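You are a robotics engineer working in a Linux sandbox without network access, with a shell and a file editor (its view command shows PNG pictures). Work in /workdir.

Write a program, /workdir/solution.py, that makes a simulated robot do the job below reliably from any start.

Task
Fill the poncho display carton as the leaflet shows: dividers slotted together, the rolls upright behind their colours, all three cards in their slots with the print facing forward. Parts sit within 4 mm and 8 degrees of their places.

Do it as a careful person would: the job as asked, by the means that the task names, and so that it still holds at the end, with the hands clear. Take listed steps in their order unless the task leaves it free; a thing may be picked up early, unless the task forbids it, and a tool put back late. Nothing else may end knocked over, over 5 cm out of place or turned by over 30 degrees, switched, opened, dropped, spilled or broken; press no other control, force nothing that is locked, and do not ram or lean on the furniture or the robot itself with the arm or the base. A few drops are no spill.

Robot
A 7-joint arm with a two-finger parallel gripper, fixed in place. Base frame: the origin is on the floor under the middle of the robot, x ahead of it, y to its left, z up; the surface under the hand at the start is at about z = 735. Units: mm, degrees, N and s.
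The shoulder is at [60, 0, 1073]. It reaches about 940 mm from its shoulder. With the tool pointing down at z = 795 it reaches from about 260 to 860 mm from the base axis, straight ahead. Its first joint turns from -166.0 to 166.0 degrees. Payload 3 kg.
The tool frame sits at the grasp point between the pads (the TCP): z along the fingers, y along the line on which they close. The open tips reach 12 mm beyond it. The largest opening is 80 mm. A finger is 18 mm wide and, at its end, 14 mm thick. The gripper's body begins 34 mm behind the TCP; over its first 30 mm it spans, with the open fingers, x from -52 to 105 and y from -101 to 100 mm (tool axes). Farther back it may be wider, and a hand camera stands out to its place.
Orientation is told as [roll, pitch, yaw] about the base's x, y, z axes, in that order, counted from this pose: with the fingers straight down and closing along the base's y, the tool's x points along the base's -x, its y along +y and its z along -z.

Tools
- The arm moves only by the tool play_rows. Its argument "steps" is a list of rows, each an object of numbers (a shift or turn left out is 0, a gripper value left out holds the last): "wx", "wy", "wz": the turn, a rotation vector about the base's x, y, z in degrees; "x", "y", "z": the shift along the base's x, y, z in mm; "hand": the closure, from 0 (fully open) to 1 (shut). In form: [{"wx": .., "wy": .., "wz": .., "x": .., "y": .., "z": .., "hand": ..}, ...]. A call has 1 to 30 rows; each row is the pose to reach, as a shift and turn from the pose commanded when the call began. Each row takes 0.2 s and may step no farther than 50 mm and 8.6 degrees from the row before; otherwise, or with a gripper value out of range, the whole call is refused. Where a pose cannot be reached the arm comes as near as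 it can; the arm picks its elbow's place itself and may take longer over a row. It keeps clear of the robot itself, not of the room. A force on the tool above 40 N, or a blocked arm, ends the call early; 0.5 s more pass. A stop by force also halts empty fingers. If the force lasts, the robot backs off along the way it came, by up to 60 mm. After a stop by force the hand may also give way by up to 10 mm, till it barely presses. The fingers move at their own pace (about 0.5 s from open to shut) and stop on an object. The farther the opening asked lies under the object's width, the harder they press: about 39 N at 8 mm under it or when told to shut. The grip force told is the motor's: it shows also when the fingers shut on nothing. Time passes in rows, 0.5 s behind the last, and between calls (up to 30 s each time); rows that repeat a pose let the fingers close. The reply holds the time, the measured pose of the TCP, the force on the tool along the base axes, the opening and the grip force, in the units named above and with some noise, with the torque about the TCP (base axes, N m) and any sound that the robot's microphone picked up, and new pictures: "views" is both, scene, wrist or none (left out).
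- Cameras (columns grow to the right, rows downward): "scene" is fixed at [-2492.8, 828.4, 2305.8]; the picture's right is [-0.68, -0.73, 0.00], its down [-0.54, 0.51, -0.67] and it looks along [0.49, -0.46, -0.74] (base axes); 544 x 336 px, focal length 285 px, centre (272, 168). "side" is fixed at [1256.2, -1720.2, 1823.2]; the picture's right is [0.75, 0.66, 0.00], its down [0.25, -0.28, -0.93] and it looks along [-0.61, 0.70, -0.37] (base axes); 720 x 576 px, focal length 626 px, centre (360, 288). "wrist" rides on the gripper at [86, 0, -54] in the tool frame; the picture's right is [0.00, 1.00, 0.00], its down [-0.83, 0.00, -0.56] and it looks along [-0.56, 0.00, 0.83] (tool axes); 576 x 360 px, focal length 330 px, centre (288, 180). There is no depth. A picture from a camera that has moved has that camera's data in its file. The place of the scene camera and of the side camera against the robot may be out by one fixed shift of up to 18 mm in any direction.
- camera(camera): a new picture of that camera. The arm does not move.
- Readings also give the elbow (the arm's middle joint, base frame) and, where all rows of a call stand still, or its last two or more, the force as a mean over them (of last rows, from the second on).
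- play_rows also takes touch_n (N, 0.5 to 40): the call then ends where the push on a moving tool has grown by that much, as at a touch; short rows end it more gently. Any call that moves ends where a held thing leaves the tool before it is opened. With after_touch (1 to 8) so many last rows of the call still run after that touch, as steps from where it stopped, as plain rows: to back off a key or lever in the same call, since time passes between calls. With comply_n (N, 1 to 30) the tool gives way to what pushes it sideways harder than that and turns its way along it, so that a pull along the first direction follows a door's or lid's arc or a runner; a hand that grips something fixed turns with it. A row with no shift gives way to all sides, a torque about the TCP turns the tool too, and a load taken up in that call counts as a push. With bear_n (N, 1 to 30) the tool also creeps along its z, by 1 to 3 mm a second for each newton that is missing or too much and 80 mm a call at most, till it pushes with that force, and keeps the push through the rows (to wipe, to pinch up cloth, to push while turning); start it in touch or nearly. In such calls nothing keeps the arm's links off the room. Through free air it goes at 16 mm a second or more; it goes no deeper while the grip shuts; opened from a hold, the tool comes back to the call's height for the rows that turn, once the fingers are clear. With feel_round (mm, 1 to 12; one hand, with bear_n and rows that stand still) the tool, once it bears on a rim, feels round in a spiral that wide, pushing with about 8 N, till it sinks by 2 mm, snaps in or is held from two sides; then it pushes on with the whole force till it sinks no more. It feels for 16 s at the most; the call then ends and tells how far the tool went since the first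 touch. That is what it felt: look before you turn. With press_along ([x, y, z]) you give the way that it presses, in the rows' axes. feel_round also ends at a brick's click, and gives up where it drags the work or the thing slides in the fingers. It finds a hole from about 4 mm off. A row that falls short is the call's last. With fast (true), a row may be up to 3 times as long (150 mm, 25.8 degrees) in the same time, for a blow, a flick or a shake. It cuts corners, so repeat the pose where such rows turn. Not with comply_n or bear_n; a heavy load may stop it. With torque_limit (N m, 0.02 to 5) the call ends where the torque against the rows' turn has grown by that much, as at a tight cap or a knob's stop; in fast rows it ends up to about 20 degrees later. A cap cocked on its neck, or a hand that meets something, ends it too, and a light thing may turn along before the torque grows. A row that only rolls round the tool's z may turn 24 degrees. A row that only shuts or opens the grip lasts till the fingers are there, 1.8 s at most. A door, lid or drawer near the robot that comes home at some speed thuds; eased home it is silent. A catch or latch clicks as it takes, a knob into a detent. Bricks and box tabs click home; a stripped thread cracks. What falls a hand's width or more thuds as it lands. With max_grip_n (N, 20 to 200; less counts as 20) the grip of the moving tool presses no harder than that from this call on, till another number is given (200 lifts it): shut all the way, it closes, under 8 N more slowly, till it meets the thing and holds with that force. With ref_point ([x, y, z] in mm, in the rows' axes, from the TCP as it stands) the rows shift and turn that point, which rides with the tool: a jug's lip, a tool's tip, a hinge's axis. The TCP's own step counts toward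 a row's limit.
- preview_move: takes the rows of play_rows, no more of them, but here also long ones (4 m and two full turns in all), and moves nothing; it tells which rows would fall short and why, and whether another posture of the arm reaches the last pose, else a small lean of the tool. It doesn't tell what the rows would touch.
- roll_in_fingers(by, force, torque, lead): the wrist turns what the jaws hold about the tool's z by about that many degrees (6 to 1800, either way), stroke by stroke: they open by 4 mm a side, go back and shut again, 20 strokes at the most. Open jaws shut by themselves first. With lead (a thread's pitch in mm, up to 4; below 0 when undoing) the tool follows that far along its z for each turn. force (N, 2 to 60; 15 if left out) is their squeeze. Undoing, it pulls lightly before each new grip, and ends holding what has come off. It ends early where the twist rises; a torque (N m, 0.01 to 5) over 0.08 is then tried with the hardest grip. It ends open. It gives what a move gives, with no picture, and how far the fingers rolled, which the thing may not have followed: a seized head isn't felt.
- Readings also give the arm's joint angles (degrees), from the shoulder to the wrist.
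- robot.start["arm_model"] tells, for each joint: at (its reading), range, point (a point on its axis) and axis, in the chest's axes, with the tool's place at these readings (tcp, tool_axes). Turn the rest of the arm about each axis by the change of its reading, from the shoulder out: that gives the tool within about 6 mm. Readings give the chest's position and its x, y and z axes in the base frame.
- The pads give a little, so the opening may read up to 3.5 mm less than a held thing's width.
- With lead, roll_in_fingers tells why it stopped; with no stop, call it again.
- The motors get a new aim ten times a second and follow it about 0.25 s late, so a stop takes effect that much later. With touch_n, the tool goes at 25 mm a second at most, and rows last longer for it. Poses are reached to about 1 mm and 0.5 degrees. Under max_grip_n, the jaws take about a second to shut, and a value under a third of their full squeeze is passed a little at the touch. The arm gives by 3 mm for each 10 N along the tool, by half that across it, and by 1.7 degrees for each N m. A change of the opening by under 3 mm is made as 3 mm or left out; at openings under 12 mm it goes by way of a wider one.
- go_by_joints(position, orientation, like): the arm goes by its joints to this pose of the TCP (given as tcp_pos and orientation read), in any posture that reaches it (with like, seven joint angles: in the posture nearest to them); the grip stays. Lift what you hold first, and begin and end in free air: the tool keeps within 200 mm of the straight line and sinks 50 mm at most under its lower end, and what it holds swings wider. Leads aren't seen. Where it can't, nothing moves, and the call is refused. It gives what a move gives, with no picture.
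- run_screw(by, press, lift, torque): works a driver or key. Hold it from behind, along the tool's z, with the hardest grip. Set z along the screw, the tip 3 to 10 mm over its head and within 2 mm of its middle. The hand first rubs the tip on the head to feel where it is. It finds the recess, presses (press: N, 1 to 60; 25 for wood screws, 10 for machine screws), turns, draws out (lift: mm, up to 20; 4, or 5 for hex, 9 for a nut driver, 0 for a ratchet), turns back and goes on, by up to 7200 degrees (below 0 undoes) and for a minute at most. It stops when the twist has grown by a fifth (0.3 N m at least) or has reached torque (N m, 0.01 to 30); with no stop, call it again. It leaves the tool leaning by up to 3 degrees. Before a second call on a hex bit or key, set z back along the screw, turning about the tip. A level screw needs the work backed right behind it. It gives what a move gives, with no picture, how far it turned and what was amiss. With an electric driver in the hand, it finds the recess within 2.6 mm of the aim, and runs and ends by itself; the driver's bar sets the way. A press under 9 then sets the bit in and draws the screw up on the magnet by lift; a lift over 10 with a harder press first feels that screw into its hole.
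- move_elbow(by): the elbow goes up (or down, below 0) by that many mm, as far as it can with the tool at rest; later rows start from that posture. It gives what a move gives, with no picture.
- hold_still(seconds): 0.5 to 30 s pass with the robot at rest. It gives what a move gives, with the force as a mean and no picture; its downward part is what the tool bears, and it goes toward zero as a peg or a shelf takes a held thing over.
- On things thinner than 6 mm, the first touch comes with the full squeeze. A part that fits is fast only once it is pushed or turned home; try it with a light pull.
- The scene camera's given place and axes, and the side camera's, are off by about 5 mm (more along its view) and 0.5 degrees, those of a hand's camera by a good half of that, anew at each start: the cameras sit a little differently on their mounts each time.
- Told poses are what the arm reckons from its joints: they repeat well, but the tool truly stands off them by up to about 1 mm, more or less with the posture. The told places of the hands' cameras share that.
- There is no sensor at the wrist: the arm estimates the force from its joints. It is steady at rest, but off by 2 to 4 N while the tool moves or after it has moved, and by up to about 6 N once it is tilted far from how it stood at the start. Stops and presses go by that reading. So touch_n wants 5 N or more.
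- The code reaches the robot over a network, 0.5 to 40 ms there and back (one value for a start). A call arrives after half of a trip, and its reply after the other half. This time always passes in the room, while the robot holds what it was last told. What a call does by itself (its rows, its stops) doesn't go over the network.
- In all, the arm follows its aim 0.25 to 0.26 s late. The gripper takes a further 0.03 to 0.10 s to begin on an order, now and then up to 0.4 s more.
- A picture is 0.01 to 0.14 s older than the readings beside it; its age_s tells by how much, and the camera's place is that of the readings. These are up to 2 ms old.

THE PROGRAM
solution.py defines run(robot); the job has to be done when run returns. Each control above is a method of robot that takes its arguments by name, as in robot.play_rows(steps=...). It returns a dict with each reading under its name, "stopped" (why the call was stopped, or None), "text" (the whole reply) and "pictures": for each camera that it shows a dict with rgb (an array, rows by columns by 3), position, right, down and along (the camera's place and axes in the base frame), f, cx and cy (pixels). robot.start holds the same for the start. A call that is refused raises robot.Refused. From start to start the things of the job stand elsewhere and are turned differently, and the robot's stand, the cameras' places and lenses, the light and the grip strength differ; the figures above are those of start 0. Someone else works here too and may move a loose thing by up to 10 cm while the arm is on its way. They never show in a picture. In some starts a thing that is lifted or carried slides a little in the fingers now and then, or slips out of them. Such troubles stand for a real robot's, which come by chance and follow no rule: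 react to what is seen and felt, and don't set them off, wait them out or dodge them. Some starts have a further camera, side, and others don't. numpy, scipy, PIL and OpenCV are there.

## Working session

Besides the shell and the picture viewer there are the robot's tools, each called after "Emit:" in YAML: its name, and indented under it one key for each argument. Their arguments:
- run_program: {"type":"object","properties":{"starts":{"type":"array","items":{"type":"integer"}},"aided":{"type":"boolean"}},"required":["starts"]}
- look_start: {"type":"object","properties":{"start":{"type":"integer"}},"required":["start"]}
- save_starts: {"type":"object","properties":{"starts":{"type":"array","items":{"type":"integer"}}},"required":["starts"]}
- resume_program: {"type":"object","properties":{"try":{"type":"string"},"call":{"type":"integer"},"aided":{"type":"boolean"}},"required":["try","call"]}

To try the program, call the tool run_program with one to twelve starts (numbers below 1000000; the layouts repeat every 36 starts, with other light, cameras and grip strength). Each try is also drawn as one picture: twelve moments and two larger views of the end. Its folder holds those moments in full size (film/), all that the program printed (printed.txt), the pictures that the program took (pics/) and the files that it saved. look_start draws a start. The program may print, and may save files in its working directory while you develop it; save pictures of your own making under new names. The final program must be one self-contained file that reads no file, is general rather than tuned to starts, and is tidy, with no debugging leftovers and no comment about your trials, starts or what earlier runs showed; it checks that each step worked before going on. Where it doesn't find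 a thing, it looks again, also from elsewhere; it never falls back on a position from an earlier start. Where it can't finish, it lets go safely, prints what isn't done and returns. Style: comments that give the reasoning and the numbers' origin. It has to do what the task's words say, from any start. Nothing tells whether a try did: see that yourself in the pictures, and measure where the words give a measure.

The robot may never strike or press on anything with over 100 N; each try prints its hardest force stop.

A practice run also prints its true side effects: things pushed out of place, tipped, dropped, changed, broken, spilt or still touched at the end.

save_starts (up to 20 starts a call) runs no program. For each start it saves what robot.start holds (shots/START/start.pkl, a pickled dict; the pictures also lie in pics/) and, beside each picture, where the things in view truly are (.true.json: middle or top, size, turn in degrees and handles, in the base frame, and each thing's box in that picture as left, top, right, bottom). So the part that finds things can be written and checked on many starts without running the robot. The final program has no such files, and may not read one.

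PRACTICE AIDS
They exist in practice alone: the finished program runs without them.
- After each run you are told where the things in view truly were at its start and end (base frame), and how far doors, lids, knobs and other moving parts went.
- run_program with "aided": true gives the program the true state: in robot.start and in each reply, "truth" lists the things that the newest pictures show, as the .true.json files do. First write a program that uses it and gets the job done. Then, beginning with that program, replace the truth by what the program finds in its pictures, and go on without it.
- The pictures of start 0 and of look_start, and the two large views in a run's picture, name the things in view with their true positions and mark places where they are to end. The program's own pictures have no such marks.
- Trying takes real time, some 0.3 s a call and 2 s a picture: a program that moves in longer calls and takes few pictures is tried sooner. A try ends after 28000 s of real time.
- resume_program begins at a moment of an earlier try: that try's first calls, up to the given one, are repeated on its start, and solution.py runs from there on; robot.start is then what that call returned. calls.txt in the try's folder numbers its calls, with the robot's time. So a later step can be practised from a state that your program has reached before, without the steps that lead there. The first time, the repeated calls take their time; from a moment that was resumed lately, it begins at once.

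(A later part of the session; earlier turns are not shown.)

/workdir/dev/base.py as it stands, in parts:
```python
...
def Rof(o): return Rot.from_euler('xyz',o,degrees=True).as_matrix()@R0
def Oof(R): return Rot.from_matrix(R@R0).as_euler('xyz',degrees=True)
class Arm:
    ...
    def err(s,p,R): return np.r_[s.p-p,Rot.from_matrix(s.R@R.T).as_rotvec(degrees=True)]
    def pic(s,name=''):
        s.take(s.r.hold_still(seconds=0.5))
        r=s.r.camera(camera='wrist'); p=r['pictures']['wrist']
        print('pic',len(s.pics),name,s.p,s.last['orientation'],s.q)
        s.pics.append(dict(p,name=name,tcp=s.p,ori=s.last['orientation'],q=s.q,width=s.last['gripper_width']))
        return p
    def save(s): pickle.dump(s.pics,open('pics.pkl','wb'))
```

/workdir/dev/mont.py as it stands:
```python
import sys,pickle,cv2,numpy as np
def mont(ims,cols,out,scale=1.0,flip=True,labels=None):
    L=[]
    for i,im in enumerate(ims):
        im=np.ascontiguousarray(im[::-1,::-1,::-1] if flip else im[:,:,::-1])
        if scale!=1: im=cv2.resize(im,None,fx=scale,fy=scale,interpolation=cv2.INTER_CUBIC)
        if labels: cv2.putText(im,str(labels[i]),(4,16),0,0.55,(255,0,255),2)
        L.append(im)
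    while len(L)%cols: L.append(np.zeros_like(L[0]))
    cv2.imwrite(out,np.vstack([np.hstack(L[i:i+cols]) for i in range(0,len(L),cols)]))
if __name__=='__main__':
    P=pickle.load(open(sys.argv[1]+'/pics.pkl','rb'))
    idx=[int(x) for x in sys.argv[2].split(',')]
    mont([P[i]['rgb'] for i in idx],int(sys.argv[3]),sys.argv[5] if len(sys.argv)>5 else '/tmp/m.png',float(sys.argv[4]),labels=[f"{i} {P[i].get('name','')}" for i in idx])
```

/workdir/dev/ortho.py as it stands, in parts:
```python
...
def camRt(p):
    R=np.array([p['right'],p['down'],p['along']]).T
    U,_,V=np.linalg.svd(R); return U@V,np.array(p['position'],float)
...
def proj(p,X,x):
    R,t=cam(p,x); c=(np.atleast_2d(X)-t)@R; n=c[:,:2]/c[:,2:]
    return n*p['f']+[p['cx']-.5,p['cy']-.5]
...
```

View /tmp/m1.png

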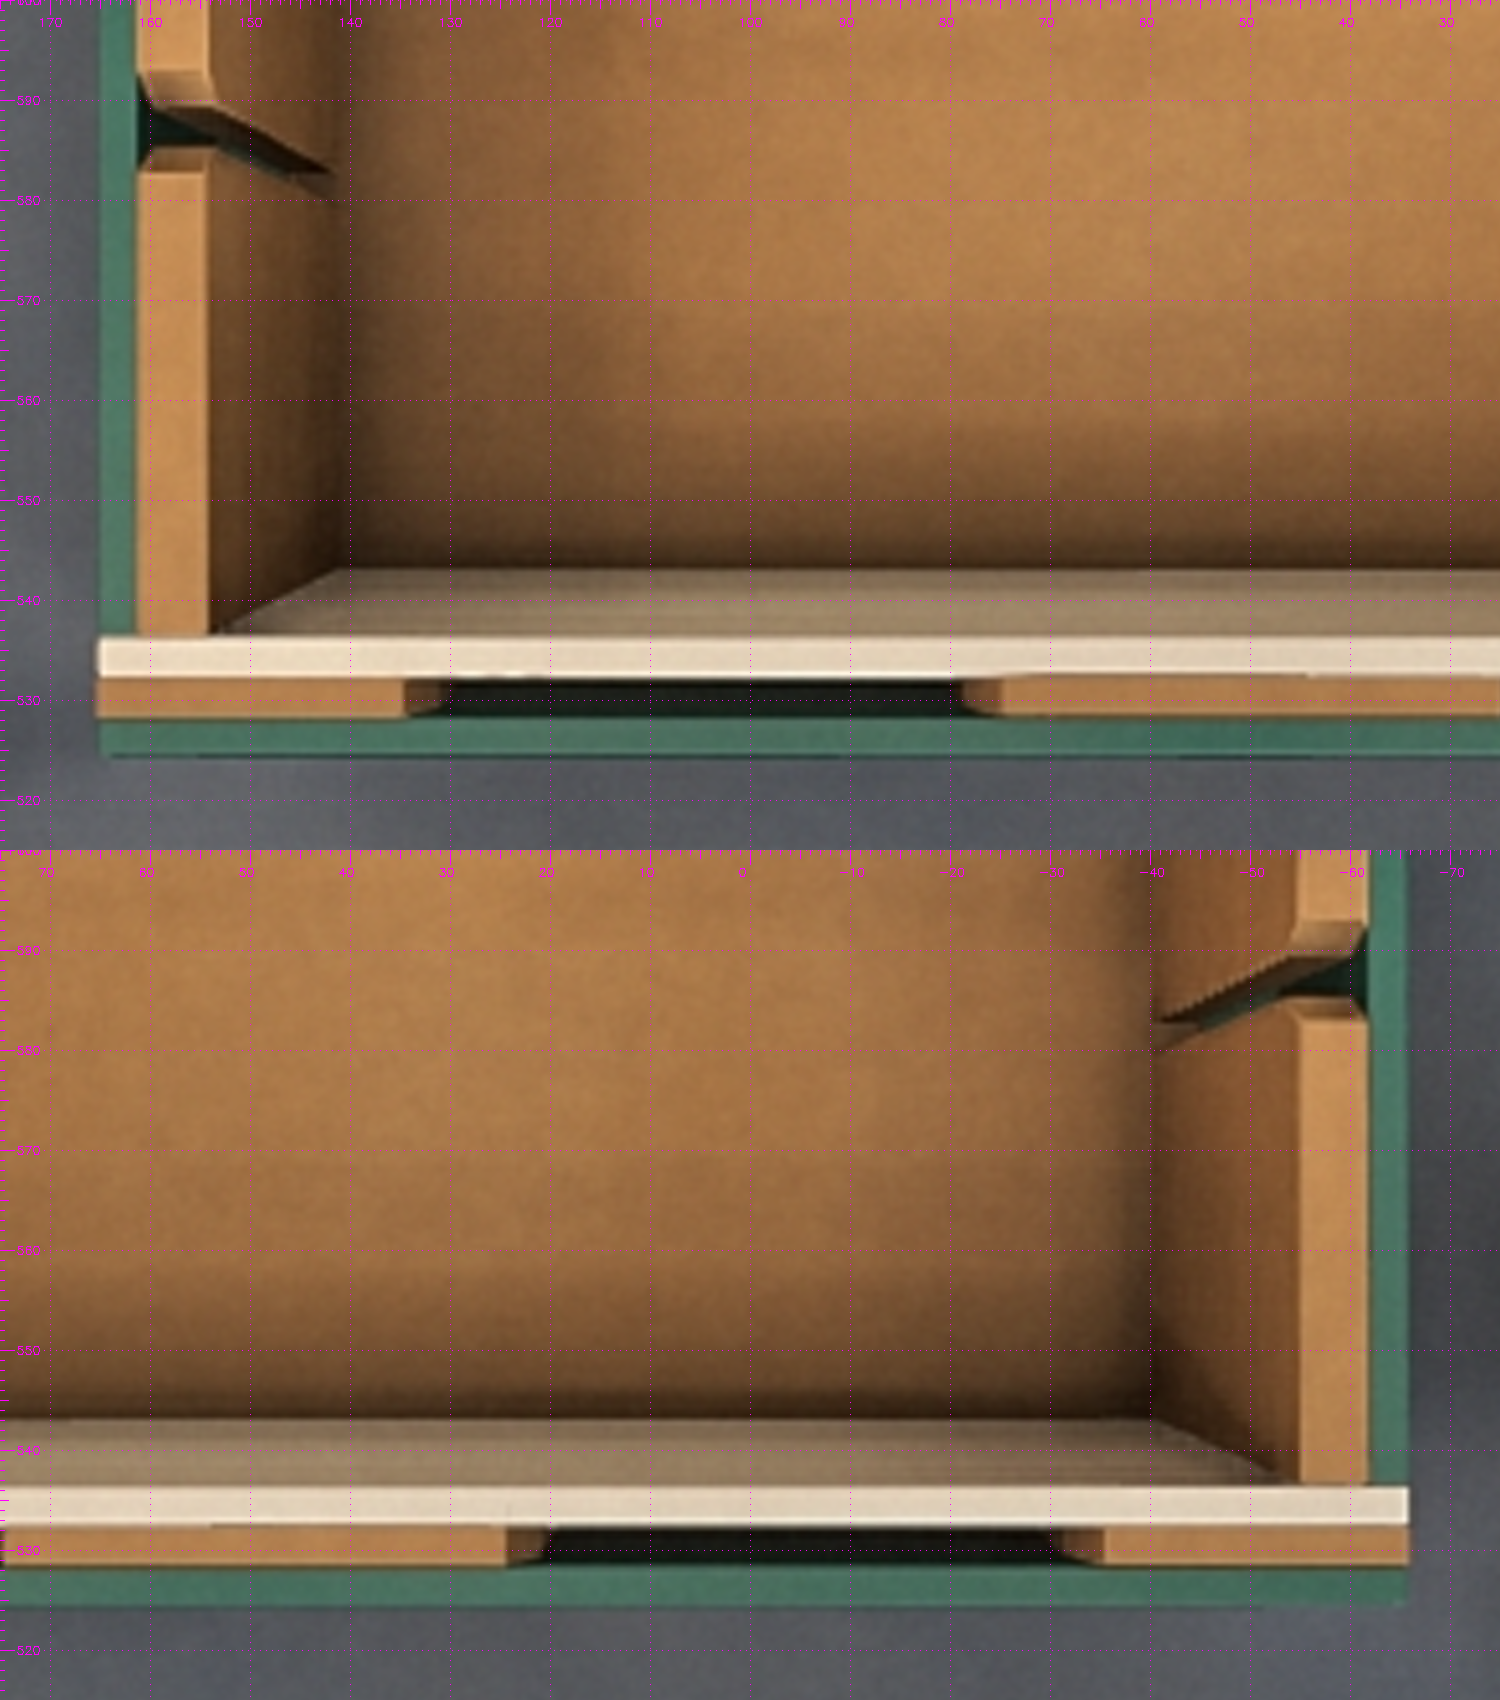

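View /tmp/m2.png

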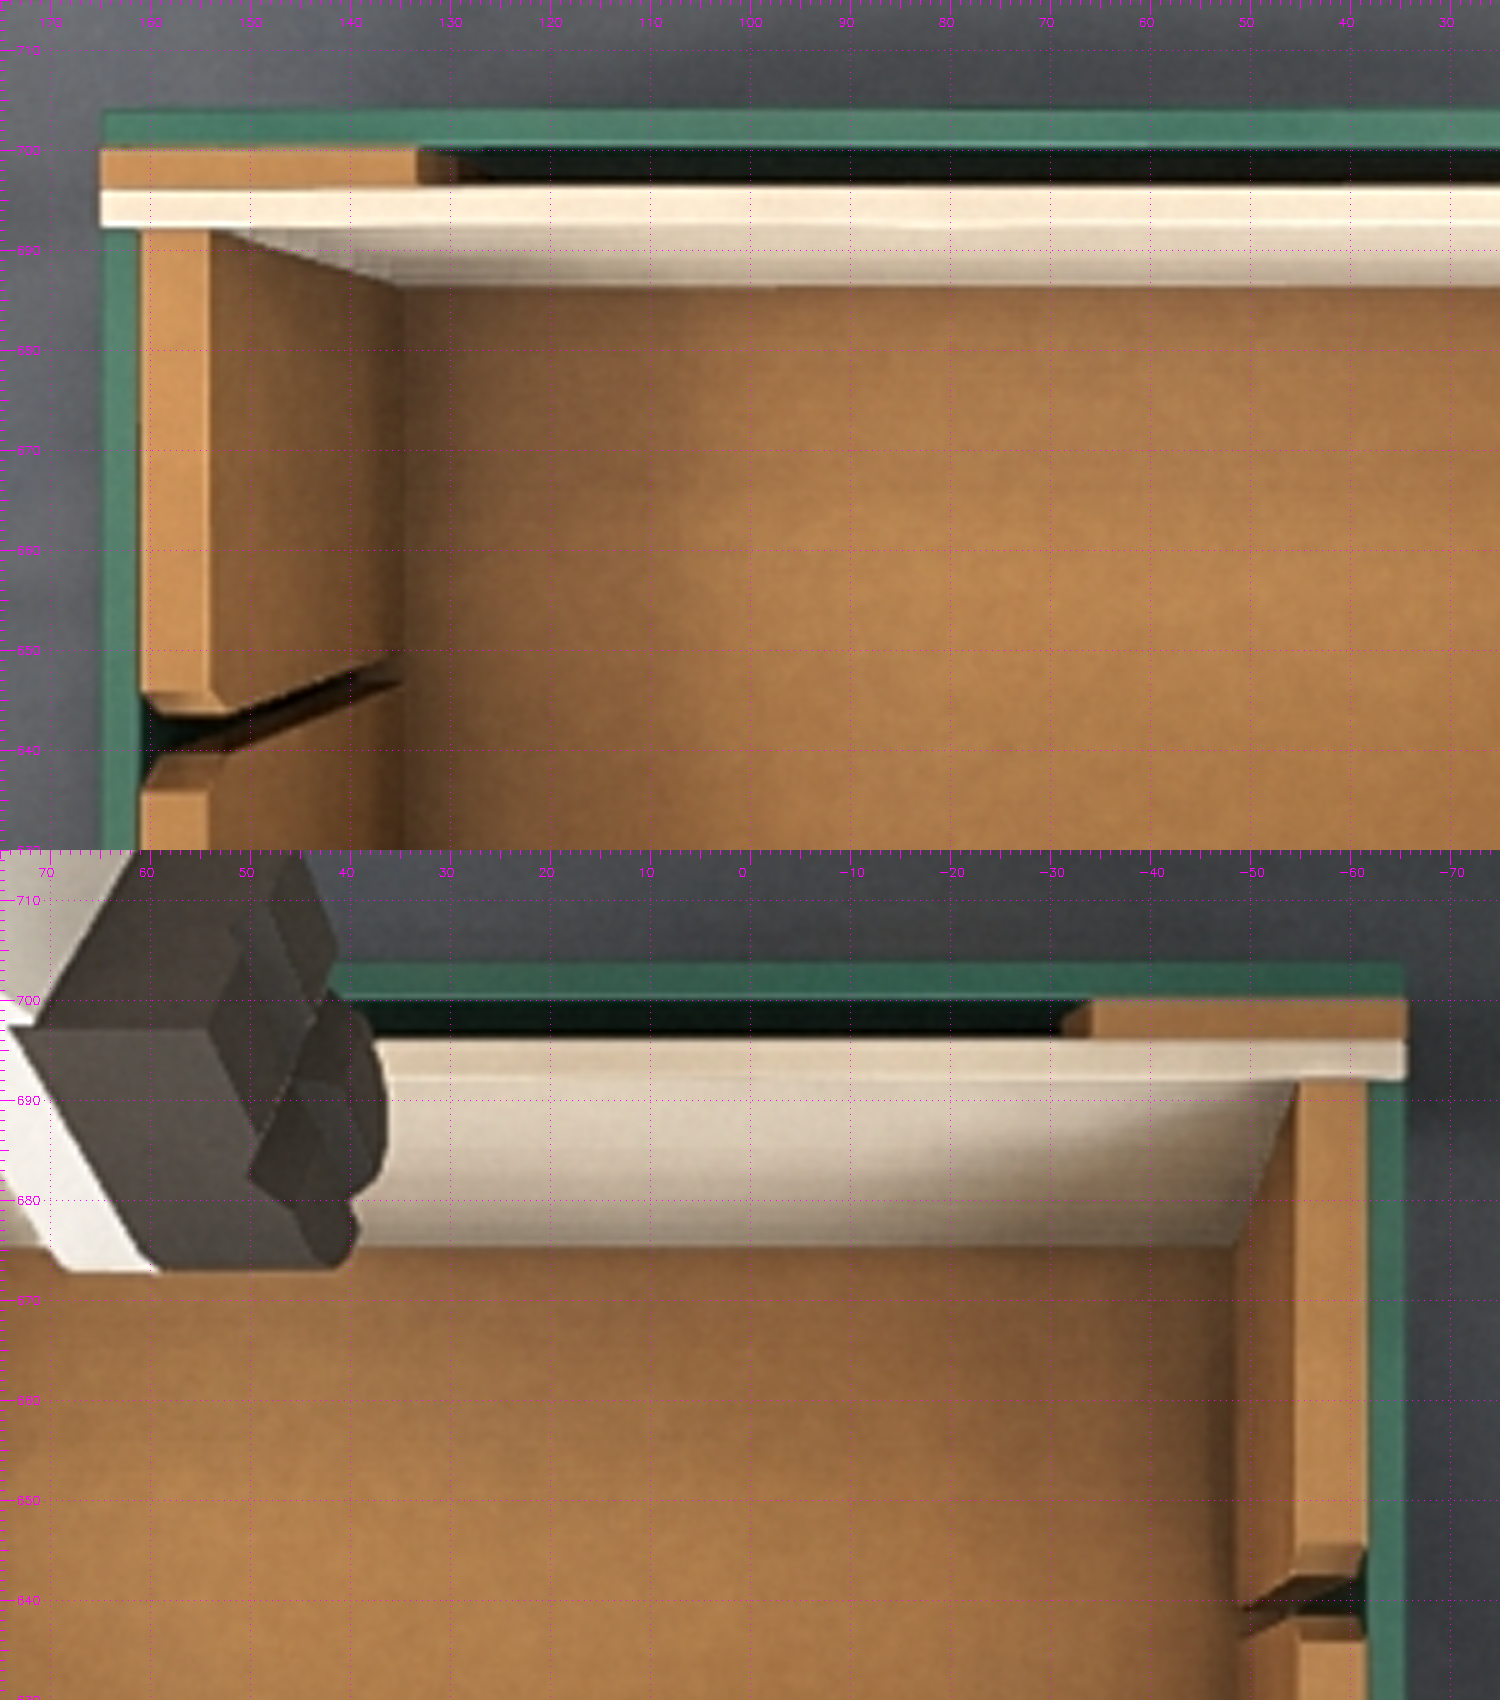

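```bash
cd /workdir; cat > dev/kin.py <<'E'
import sys; sys.path.insert(0,'dev')
from base import *
class Kin:
    def __init__(s,start):
        m=start['arm_model']; s.at=np.array(m['at']); s.lim=np.array(m['range'],float)
        s.pt=np.array(m['point'])+start['chest position']; s.ax=np.array(m['axis'],float); s.ax/=np.linalg.norm(s.ax,axis=1)[:,None]
        s.tcp=np.array(m['tcp'])+start['chest position']; s.R=np.array(m['tool_axes']).T
    def fk(s,q):
        R=np.eye(3); t=np.zeros(3); P=[];A=[]
        for a,p,d in zip(s.ax,s.pt,np.radians(q-s.at)):
            P.append(R@p+t); A.append(R@a)
            r=cv2.Rodrigues(a*d)[0]; t=t+R@(p-r@p); R=R@r
        p=R@s.tcp+t; P=np.array(P);A=np.array(A)
        return p,R@s.R,np.vstack([np.cross(A,p-P).T,200*A.T]),P
    def ik(s,p,R,q0=None,q3=0.,margin=3):
        az=np.degrees(np.arctan2(p[1],p[0]-60))
        if q0 is None:
            yaw=Oof(R)[2]; q7=(az-yaw+45+180)%360-180-45
            q0=np.array([az,20,q3,100,0,60,q7])
        q=np.array(q0,float)
        for i in range(100):
            a,Ra,J,_=s.fk(q); e=np.r_[p-a,200*cv2.Rodrigues(R@Ra.T)[0].ravel()]
            if np.abs(e).max()<.05: return q
            w=np.array([1,1,.05,1,1,1,1]); Jw=J*w
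            d=np.degrees(w*(Jw.T@np.linalg.solve(Jw@Jw.T+25*np.eye(6),e))); d*=min(1,15/np.abs(d).max())
            q=np.clip(q+d,s.lim[:,0]+margin,s.lim[:,1]-margin)
        return None
if __name__=='__main__':
    d=pickle.load(open('shots/0/start.pkl','rb')); K=Kin(d)
    for p in pickle.load(open('runs/005_start0/pics.pkl','rb'))[::2]:
        a,R,_,_=K.fk(p['q']); print(a-p['tcp'],Rot.from_matrix(R@Rof(p['ori']).T).as_rotvec(degrees=True))
    for z in (800,835,870,900,950,1000,1100):
        o=[]
        for pitch in (0,-10,-20,-30,-45,10,20,34):
            for r in range(1100,500,-5):
                q=K.ik(np.array([r+60,0,z]),Rof([0,pitch,0]))
                if q is not None and q[3]>33: break
            o.append(r)
        for roll in (0,10,20,30,45):
            for r in range(1100,500,-5):
                q=K.ik(np.array([r+60,0,z]),Rof([0,-roll,0])@Rot.from_euler('z',-90,degrees=True).as_matrix())
                if q is not None and q[3]>33: break
            o.append(r)
        print(z,o)
E
time python3 dev/kin.py
```

```text
[ 0.24 -0.32  0.8 ] [ 0.07 -0.09 -0.14]
[ 0.25 -0.14  0.73] [ 0.02 -0.07 -0.04]
[ 0.08 -0.17 -0.18] [-0.01 -0.02 -0.02]
[-0.57  0.46 -0.35] [ 0.05  0.04 -0.05]
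[-0.38  0.28 -0.17] [-0.05  0.01  0.05]
[-0.42  0.02 -0.32] [0.01 0.05 0.09]
[-0.91  0.44  0.61] [ 0.07 -0.1   0.03]
[ 0.02 -0.52 -0.64] [-0.08  0.08 -0.08]
[-0.8   0.21 -0.27] [-0.01  0.05  0.1 ]
[-0.23 -0.1  -0.18] [ 0.   -0.05 -0.01]
[0.22 0.5  0.53] [ 0.07 -0.05  0.06]
[-0.27 -0.15  0.11] [ 0.06 -0.02  0.11]
[-0.27 -0.15  0.11] [ 0.06 -0.02  0.11]
[-0.27 -0.15  0.11] [ 0.06 -0.02  0.11]
[-0.27 -0.15  0.11] [ 0.06 -0.02  0.11]
[-0.25 -0.14  0.08] [-0.09 -0.03  0.02]
800 [800, 835, 860, 880, 900, 765, 725, 670, 800, 835, 860, 880, 900]
835 [805, 835, 865, 890, 910, 765, 725, 675, 805, 835, 865, 890, 905]
870 [805, 840, 870, 890, 915, 765, 725, 675, 805, 840, 870, 890, 915]
900 [805, 840, 870, 895, 920, 765, 725, 670, 805, 840, 870, 895, 920]
950 [800, 835, 870, 895, 925, 760, 720, 665, 800, 835, 870, 895, 925]
1000 [790, 830, 865, 895, 925, 750, 710, 655, 790, 830, 865, 895, 925]
1100 [765, 805, 845, 875, 915, 725, 680, 630, 765, 805, 845, 875, 915]
real	1m11.132s
user	1m11.255s
sys	0m0.040s
```

```bash
cd /workdir; cat dev/base.py > solution.py; cat >> solution.py <<'E'
def run(robot):
    A=Arm(robot)
    th=45.
    W=Rot.from_euler('z',th,degrees=True).as_matrix()
    Rc=np.array([[0,-.83,-.56],[1,0,0],[0,-.56,.83]])
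    def go(u,v,z,pitch=0,yaw=0,roll=0,**kw):
        p=W@[u,v,z]; R=W@Rof([roll,pitch,yaw])
        A.go(p,R,**kw); print('  e',A.err(p,R))
    def look(t,dist,pitch=0,yaw=0,roll=0,name=''):
        R=W@Rof([roll,pitch,yaw]); c=W@np.array(t,float)-dist*R@Rc[:,2]
        p=c-R@[86,0,-54]
        if p[2]<860: print('low',p); return
        A.go(p,R); print('  e',A.err(p,R)); A.pic(name)
    go(430,-100,1080)
    T=(545,-272,846)
    for pitch,yaw in ((0,0),(30,0),(0,-90),(25,-90),(0,90),(25,90)):
        look(T,290,pitch,yaw,name='cal')
    go(450,100,1050)
    look((410,225,775),200,-10,0,name='long')
    look((510,225,775),230,10,0,name='short')
    look((430,225,800),190,34,0,name='longtop')
    look((540,225,800),190,34,0,name='shorttop')
    look((640,225,780),220,5,0,name='cards')
    look((640,280,770),230,-5,0,name='cards')
    look((640,170,770),230,-5,0,name='cards')
    look((660,225,800),250,34,0,name='cardstop')
    look((680,225,800),300,-10,0,name='header')
    go(560,150,1050)
    look((660,200,790),230,0,50,name='cards')
    look((640,190,780),230,0,90,name='cards')
    look((685,150,780),240,0,90,name='header')
    look((700,190,790),270,-10,90,roll=-25,name='back')
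    look((700,190,790),270,-10,90,roll=25,name='back')
    look((500,170,790),230,0,90,name='divs')
    go(560,150,1100,yaw=90)
    go(500,-100,1100,yaw=0)
    go(560,0,1100,yaw=-20,pitch=-30); A.pic('leaflet')
    go(560,-100,1050,yaw=0,pitch=-30); A.pic('leaflet')
    A.save()
E
```

```text
(no output)
```

Emit:
run_program:
  starts: [18]

```text
start 18: the program ran to its end; ended at 77 s after 74 calls; force stops 0; side effects: none; picture: runs/006_start18/film.png
truly, at the start (base frame, mm): long divider middle [131.0, 449.0, 774.0], turned -45.0 degrees; long divider middle [161.0, 479.0, 774.0], turned -45.0 degrees; short divider middle [192.0, 510.0, 774.0], turned -45.0 degrees; short divider middle [222.0, 540.0, 774.0], turned -45.0 degrees; short divider middle [252.0, 571.0, 774.0], turned -45.0 degrees; yellow poncho roll middle [581.0, -3.0, 796.0], turned -139.0 degrees; yellow poncho roll middle [642.0, 187.0, 796.0], turned -51.0 degrees; yellow poncho roll middle [468.0, 129.0, 796.0], turned -70.0 degrees; red poncho roll middle [653.0, 56.0, 796.0], turned 75.0 degrees; red poncho roll middle [700.0, 245.0, 796.0], turned -50.0 degrees; red poncho roll middle [526.0, 187.0, 796.0], turned -69.0 degrees; blue poncho roll middle [700.0, 129.0, 796.0], turned -34.0 degrees; blue poncho roll middle [526.0, 71.0, 796.0], turned -53.0 degrees; blue poncho roll middle [584.0, 245.0, 796.0], turned -68.0 degrees; green poncho roll middle [758.0, 187.0, 796.0], turned -33.0 degrees; green poncho roll middle [584.0, 129.0, 796.0], turned -52.0 degrees
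truly, at the end (base frame, mm): long divider middle [131.0, 449.0, 774.0], turned -45.0 degrees; long divider middle [161.0, 479.0, 774.0], turned -45.0 degrees; short divider middle [192.0, 510.0, 774.0], turned -45.0 degrees; short divider middle [222.0, 540.0, 774.0], turned -45.0 degrees; short divider middle [252.0, 571.0, 774.0], turned -45.0 degrees; yellow poncho roll middle [581.0, -3.0, 796.0], turned -139.0 degrees; yellow poncho roll middle [642.0, 187.0, 796.0], turned -51.0 degrees; yellow poncho roll middle [468.0, 129.0, 796.0], turned -70.0 degrees; red poncho roll middle [653.0, 56.0, 796.0], turned 75.0 degrees; red poncho roll middle [700.0, 245.0, 796.0], turned -50.0 degrees; red poncho roll middle [526.0, 187.0, 796.0], turned -69.0 degrees; blue poncho roll middle [700.0, 129.0, 796.0], turned -34.0 degrees; blue poncho roll middle [526.0, 71.0, 796.0], turned -53.0 degrees; blue poncho roll middle [584.0, 245.0, 796.0], turned -68.0 degrees; green poncho roll middle [758.0, 187.0, 796.0], turned -33.0 degrees; green poncho roll middle [584.0, 129.0, 796.0], turned -52.0 degrees
0.2   0.    0.14 -0.3 ]
  e [ 0.04  0.14  0.22 -0.28  0.14 -0.02]
pic 6 long [ 98.8 417.2 880.8] [0.0, -9.6, 45.0] [ 78.9  -1.6   5.  156.9 -19.2  18.2  56.8]
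  e [ 0.67 -0.23  0.15  0.07  0.07 -0.02]
pic 7 short [189.  506.2 917.6] [0.0, 9.7, 44.9] [ 76.   12.2  -1.6 125.8   6.6  50.7  24.9]
  e [-0.3   0.3   0.42 -0.05 -0.19  0.21]
pic 8 longtop [173.8 492.7 897.6] [-0.2, 33.8, 45.1] [ 71.5  23.7   0.3 111.4  14.6  76.4  19.2]
  e [ 0.42  0.12 -0.68 -0.21  0.21  0.3 ]
pic 9 shorttop [252.1 569.8 896.5] [0.0, 34.2, 45.3] [67.6 40.6 -0.4 83.2 12.4 88.6 18. ]
  e [ 0.23  0.33  0.05  0.14  0.28 -0.33]
pic 10 cards [275.1 593.7 911.7] [0.3, 5.1, 44.8] [ 72.7  27.1  -3.5 104.3   5.   53.3  21.6]
  e [ 0.83 -0.15  0.55  0.   -0.14 -0.01]
pic 11 cards [215.8 611.8 903.1] [0.0, -5.0, 45.1] [ 82.   24.5  -6.2 112.5   0.   38.9  31.4]
  e [-0.15  0.83 -0.75 -0.    0.    0.1 ]
pic 12 cards [293.6 535.1 902. ] [0.0, -5.0, 45.1] [ 74.3  17.8  -7.6 123.5   0.9  34.1  21.3]
  e [ -5.03 -14.43  -6.55   3.45  -3.2    0.09]
pic 13 cardstop [331.4 640.5 950.9] [0.2, 29.3, 45.2] [ 64.1  66.1  -0.9  29.3  10.7 112.3  20. ]
  e [ 1.51 -0.89  0.1  -0.    0.14 -0.58]
pic 14 header [242.  558.1 978. ] [0.1, -9.9, 44.4] [ 78.3   9.3  -5.7 123.9  -6.   38.2  32.8]
  e [-0.41  0.05  0.    0.14  0.    0.3 ]
  e [-0.3  -0.27 -0.8  -0.19 -0.12 -0.1 ]
pic 15 cards [328.7 565.3 926.4] [-0.2, 0.1, 94.7] [ 69.9  23.   -5.6 109.6   2.6  47.5 -31.8]
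  e [0.34 0.27 0.6  0.28 0.14 0.4 ]
pic 16 cards [348.7 556.9 917.1] [-0.1, -0.2, 135.1] [ 61.2  23.9   1.5 109.6  -0.5  46.4 -72.2]
  e [-0.83  0.09  0.1  -0.21 -0.21  0.2 ]
pic 17 header [411.7 556.3 925.3] [0.0, 0.3, 135.2] [ 58.8  28.1  -1.2 101.4   0.3  50.6 -77.6]
  e [-0.52  0.24  0.4   0.35 -0.07  0.25]
pic 18 back [373.7 514.8 930.6] [-25.0, -10.1, 135.3] [ 52.4  14.5   7.4 133.4  12.4   5.6 -85.9]
  e [ -9.79 -10.52   0.2    3.61  -3.77  -1.22]
pic 19 back [465.8 605.3 930.6] [19.8, -9.9, 134.6] [ 49.8  60.9   6.7  42.2   6.6  95.3 -82.8]
  e [ 0.39 -0.7   0.   -0.28  0.14 -0.  ]
pic 20 divs [264.  442.8 927. ] [0.5, 0.1, 135.0] [ 58.8   2.9   6.4 138.8  -0.3  38.8 -69.6]
  e [ 0.69  0.65 -0.4  -0.14 -0.14  0.1 ]
  e [-0.26 -0.44  0.    0.28 -0.28  0.2 ]
  e [ 0.22 -0.08  0.4  -0.12  0.05 -0.35]
pic 21 leaflet [ 396.1  395.9 1100.4] [-0.1, -29.9, 24.9] [ 34.9 -17.5  16.  141.9 -16.9  29.1  39.3]
  e [ 0.31 -0.57 -0.2   0.31  0.31  0.35]
pic 22 leaflet [ 466.8  325.4 1049.6] [0.2, -29.9, 45.0] [ 48.2 -12.6  -9.6 147.5   5.5  15.4 -11.6]
```

```bash
cd /workdir; python3 dev/mont.py runs/006_start18 6,7,10,11,12,14 2 1.7 /tmp/m1.png; python3 dev/mont.py runs/006_start18 15,16,17,19,21,22 2 1.7 /tmp/m2.png
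cat > dev/calx.py <<'E'
import sys; sys.path.insert(0,'dev')
from ortho import *
from scipy.optimize import least_squares
import json
def dot(img,uv,r):
    v=img.max(2).astype(np.float32)
    x0,y0=int(round(uv[0])),int(round(uv[1])); h=int(r*2.6)+1
    if x0-h<0 or y0-h<0 or x0+h>=576 or y0+h>=360: return None
    w=v[y0-h:y0+h+1,x0-h:x0+h+1]; rgb=img[y0-h:y0+h+1,x0-h:x0+h+1].astype(np.float32)
    ch=rgb.max(2)-rgb.min(2)
    m=(ch<25)&(w<90)
    n,l=cv2.connectedComponents(m.astype(np.uint8))
    ids=[(np.hypot(*(np.argwhere(l==i).mean(0)-h)),i) for i in range(1,n) if (l==i).sum()>r*r]
    if not ids: return None
    i=min(ids)[1]; m=(l==i)
    if m[0].any() or m[-1].any() or m[:,0].any() or m[:,-1].any(): return None
    c=np.argwhere(m).mean(0)[::-1]+[x0-h,y0-h]
    pts=[]
    for a in np.arange(0,6.28,0.2):
        s=np.arange(0,r*1.4,0.1); xs=(c[0]+s*np.cos(a)).astype(np.float32); ys=(c[1]+s*np.sin(a)).astype(np.float32)
        pr=cv2.remap(v,xs[None],ys[None],cv2.INTER_LINEAR)[0]; g=np.gradient(np.convolve(np.pad(pr,5,'edge'),np.ones(11)/11,'valid'))
        j=g.argmax(); pts.append((xs[j],ys[j]))
    e=cv2.fitEllipse(np.array(pts,np.float32)); return np.array(e[0]),e[1]
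def calib(P,start):
    t=json.load(open(f'shots/{start}/pics/000_wrist.true.json'))['things']
    D=np.array([x['centre'][:2]+[844] for x in t if 'roll' in x['name']]); N=len(D)
    obs=[]
    for i,p in enumerate(P):
        if p['name']!='cal': continue
        uv=proj(p,D,np.zeros(6)); R,t=camRt(p)
        for j in range(N):
            d=(D[j]-t)@R[:,2]; r=dot(p['rgb'],uv[j],5.5*330/d)
            if r is not None: obs.append((i,j,r[0]))
    def res(z):
        X=np.c_[z[7:].reshape(N,2),np.full(N,z[6])]
        return np.concatenate([proj(P[i],X[j],z[:6])[0]-uv for i,j,uv in obs])
    s=least_squares(res,np.r_[np.zeros(6),846,D[:,:2].ravel()],loss='cauchy',f_scale=.4)
    print(len(obs),s.x[:7],s.fun.std(),(s.x[7:].reshape(N,2)-D[:,:2]).mean(0))
    return s.x[:6]
if __name__=='__main__':
    P=pickle.load(open(sys.argv[1]+'/pics.pkl','rb')); np.save(sys.argv[1]+'/cal.npy',calib(P,int(sys.argv[1].split('start')[1])))
E
python3 dev/calx.py runs/006_start18; python3 dev/calx.py runs/005_start0
```

```text
52 [ -3.2   -0.62  -2.3    0.31  -0.05   0.11 843.56] 0.12684204705903027 [2.39 3.47]
102 [ -2.15   2.73   2.02   0.11   0.19   0.08 842.81] 0.1699523628152944 [-0.72 -0.9 ]
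```

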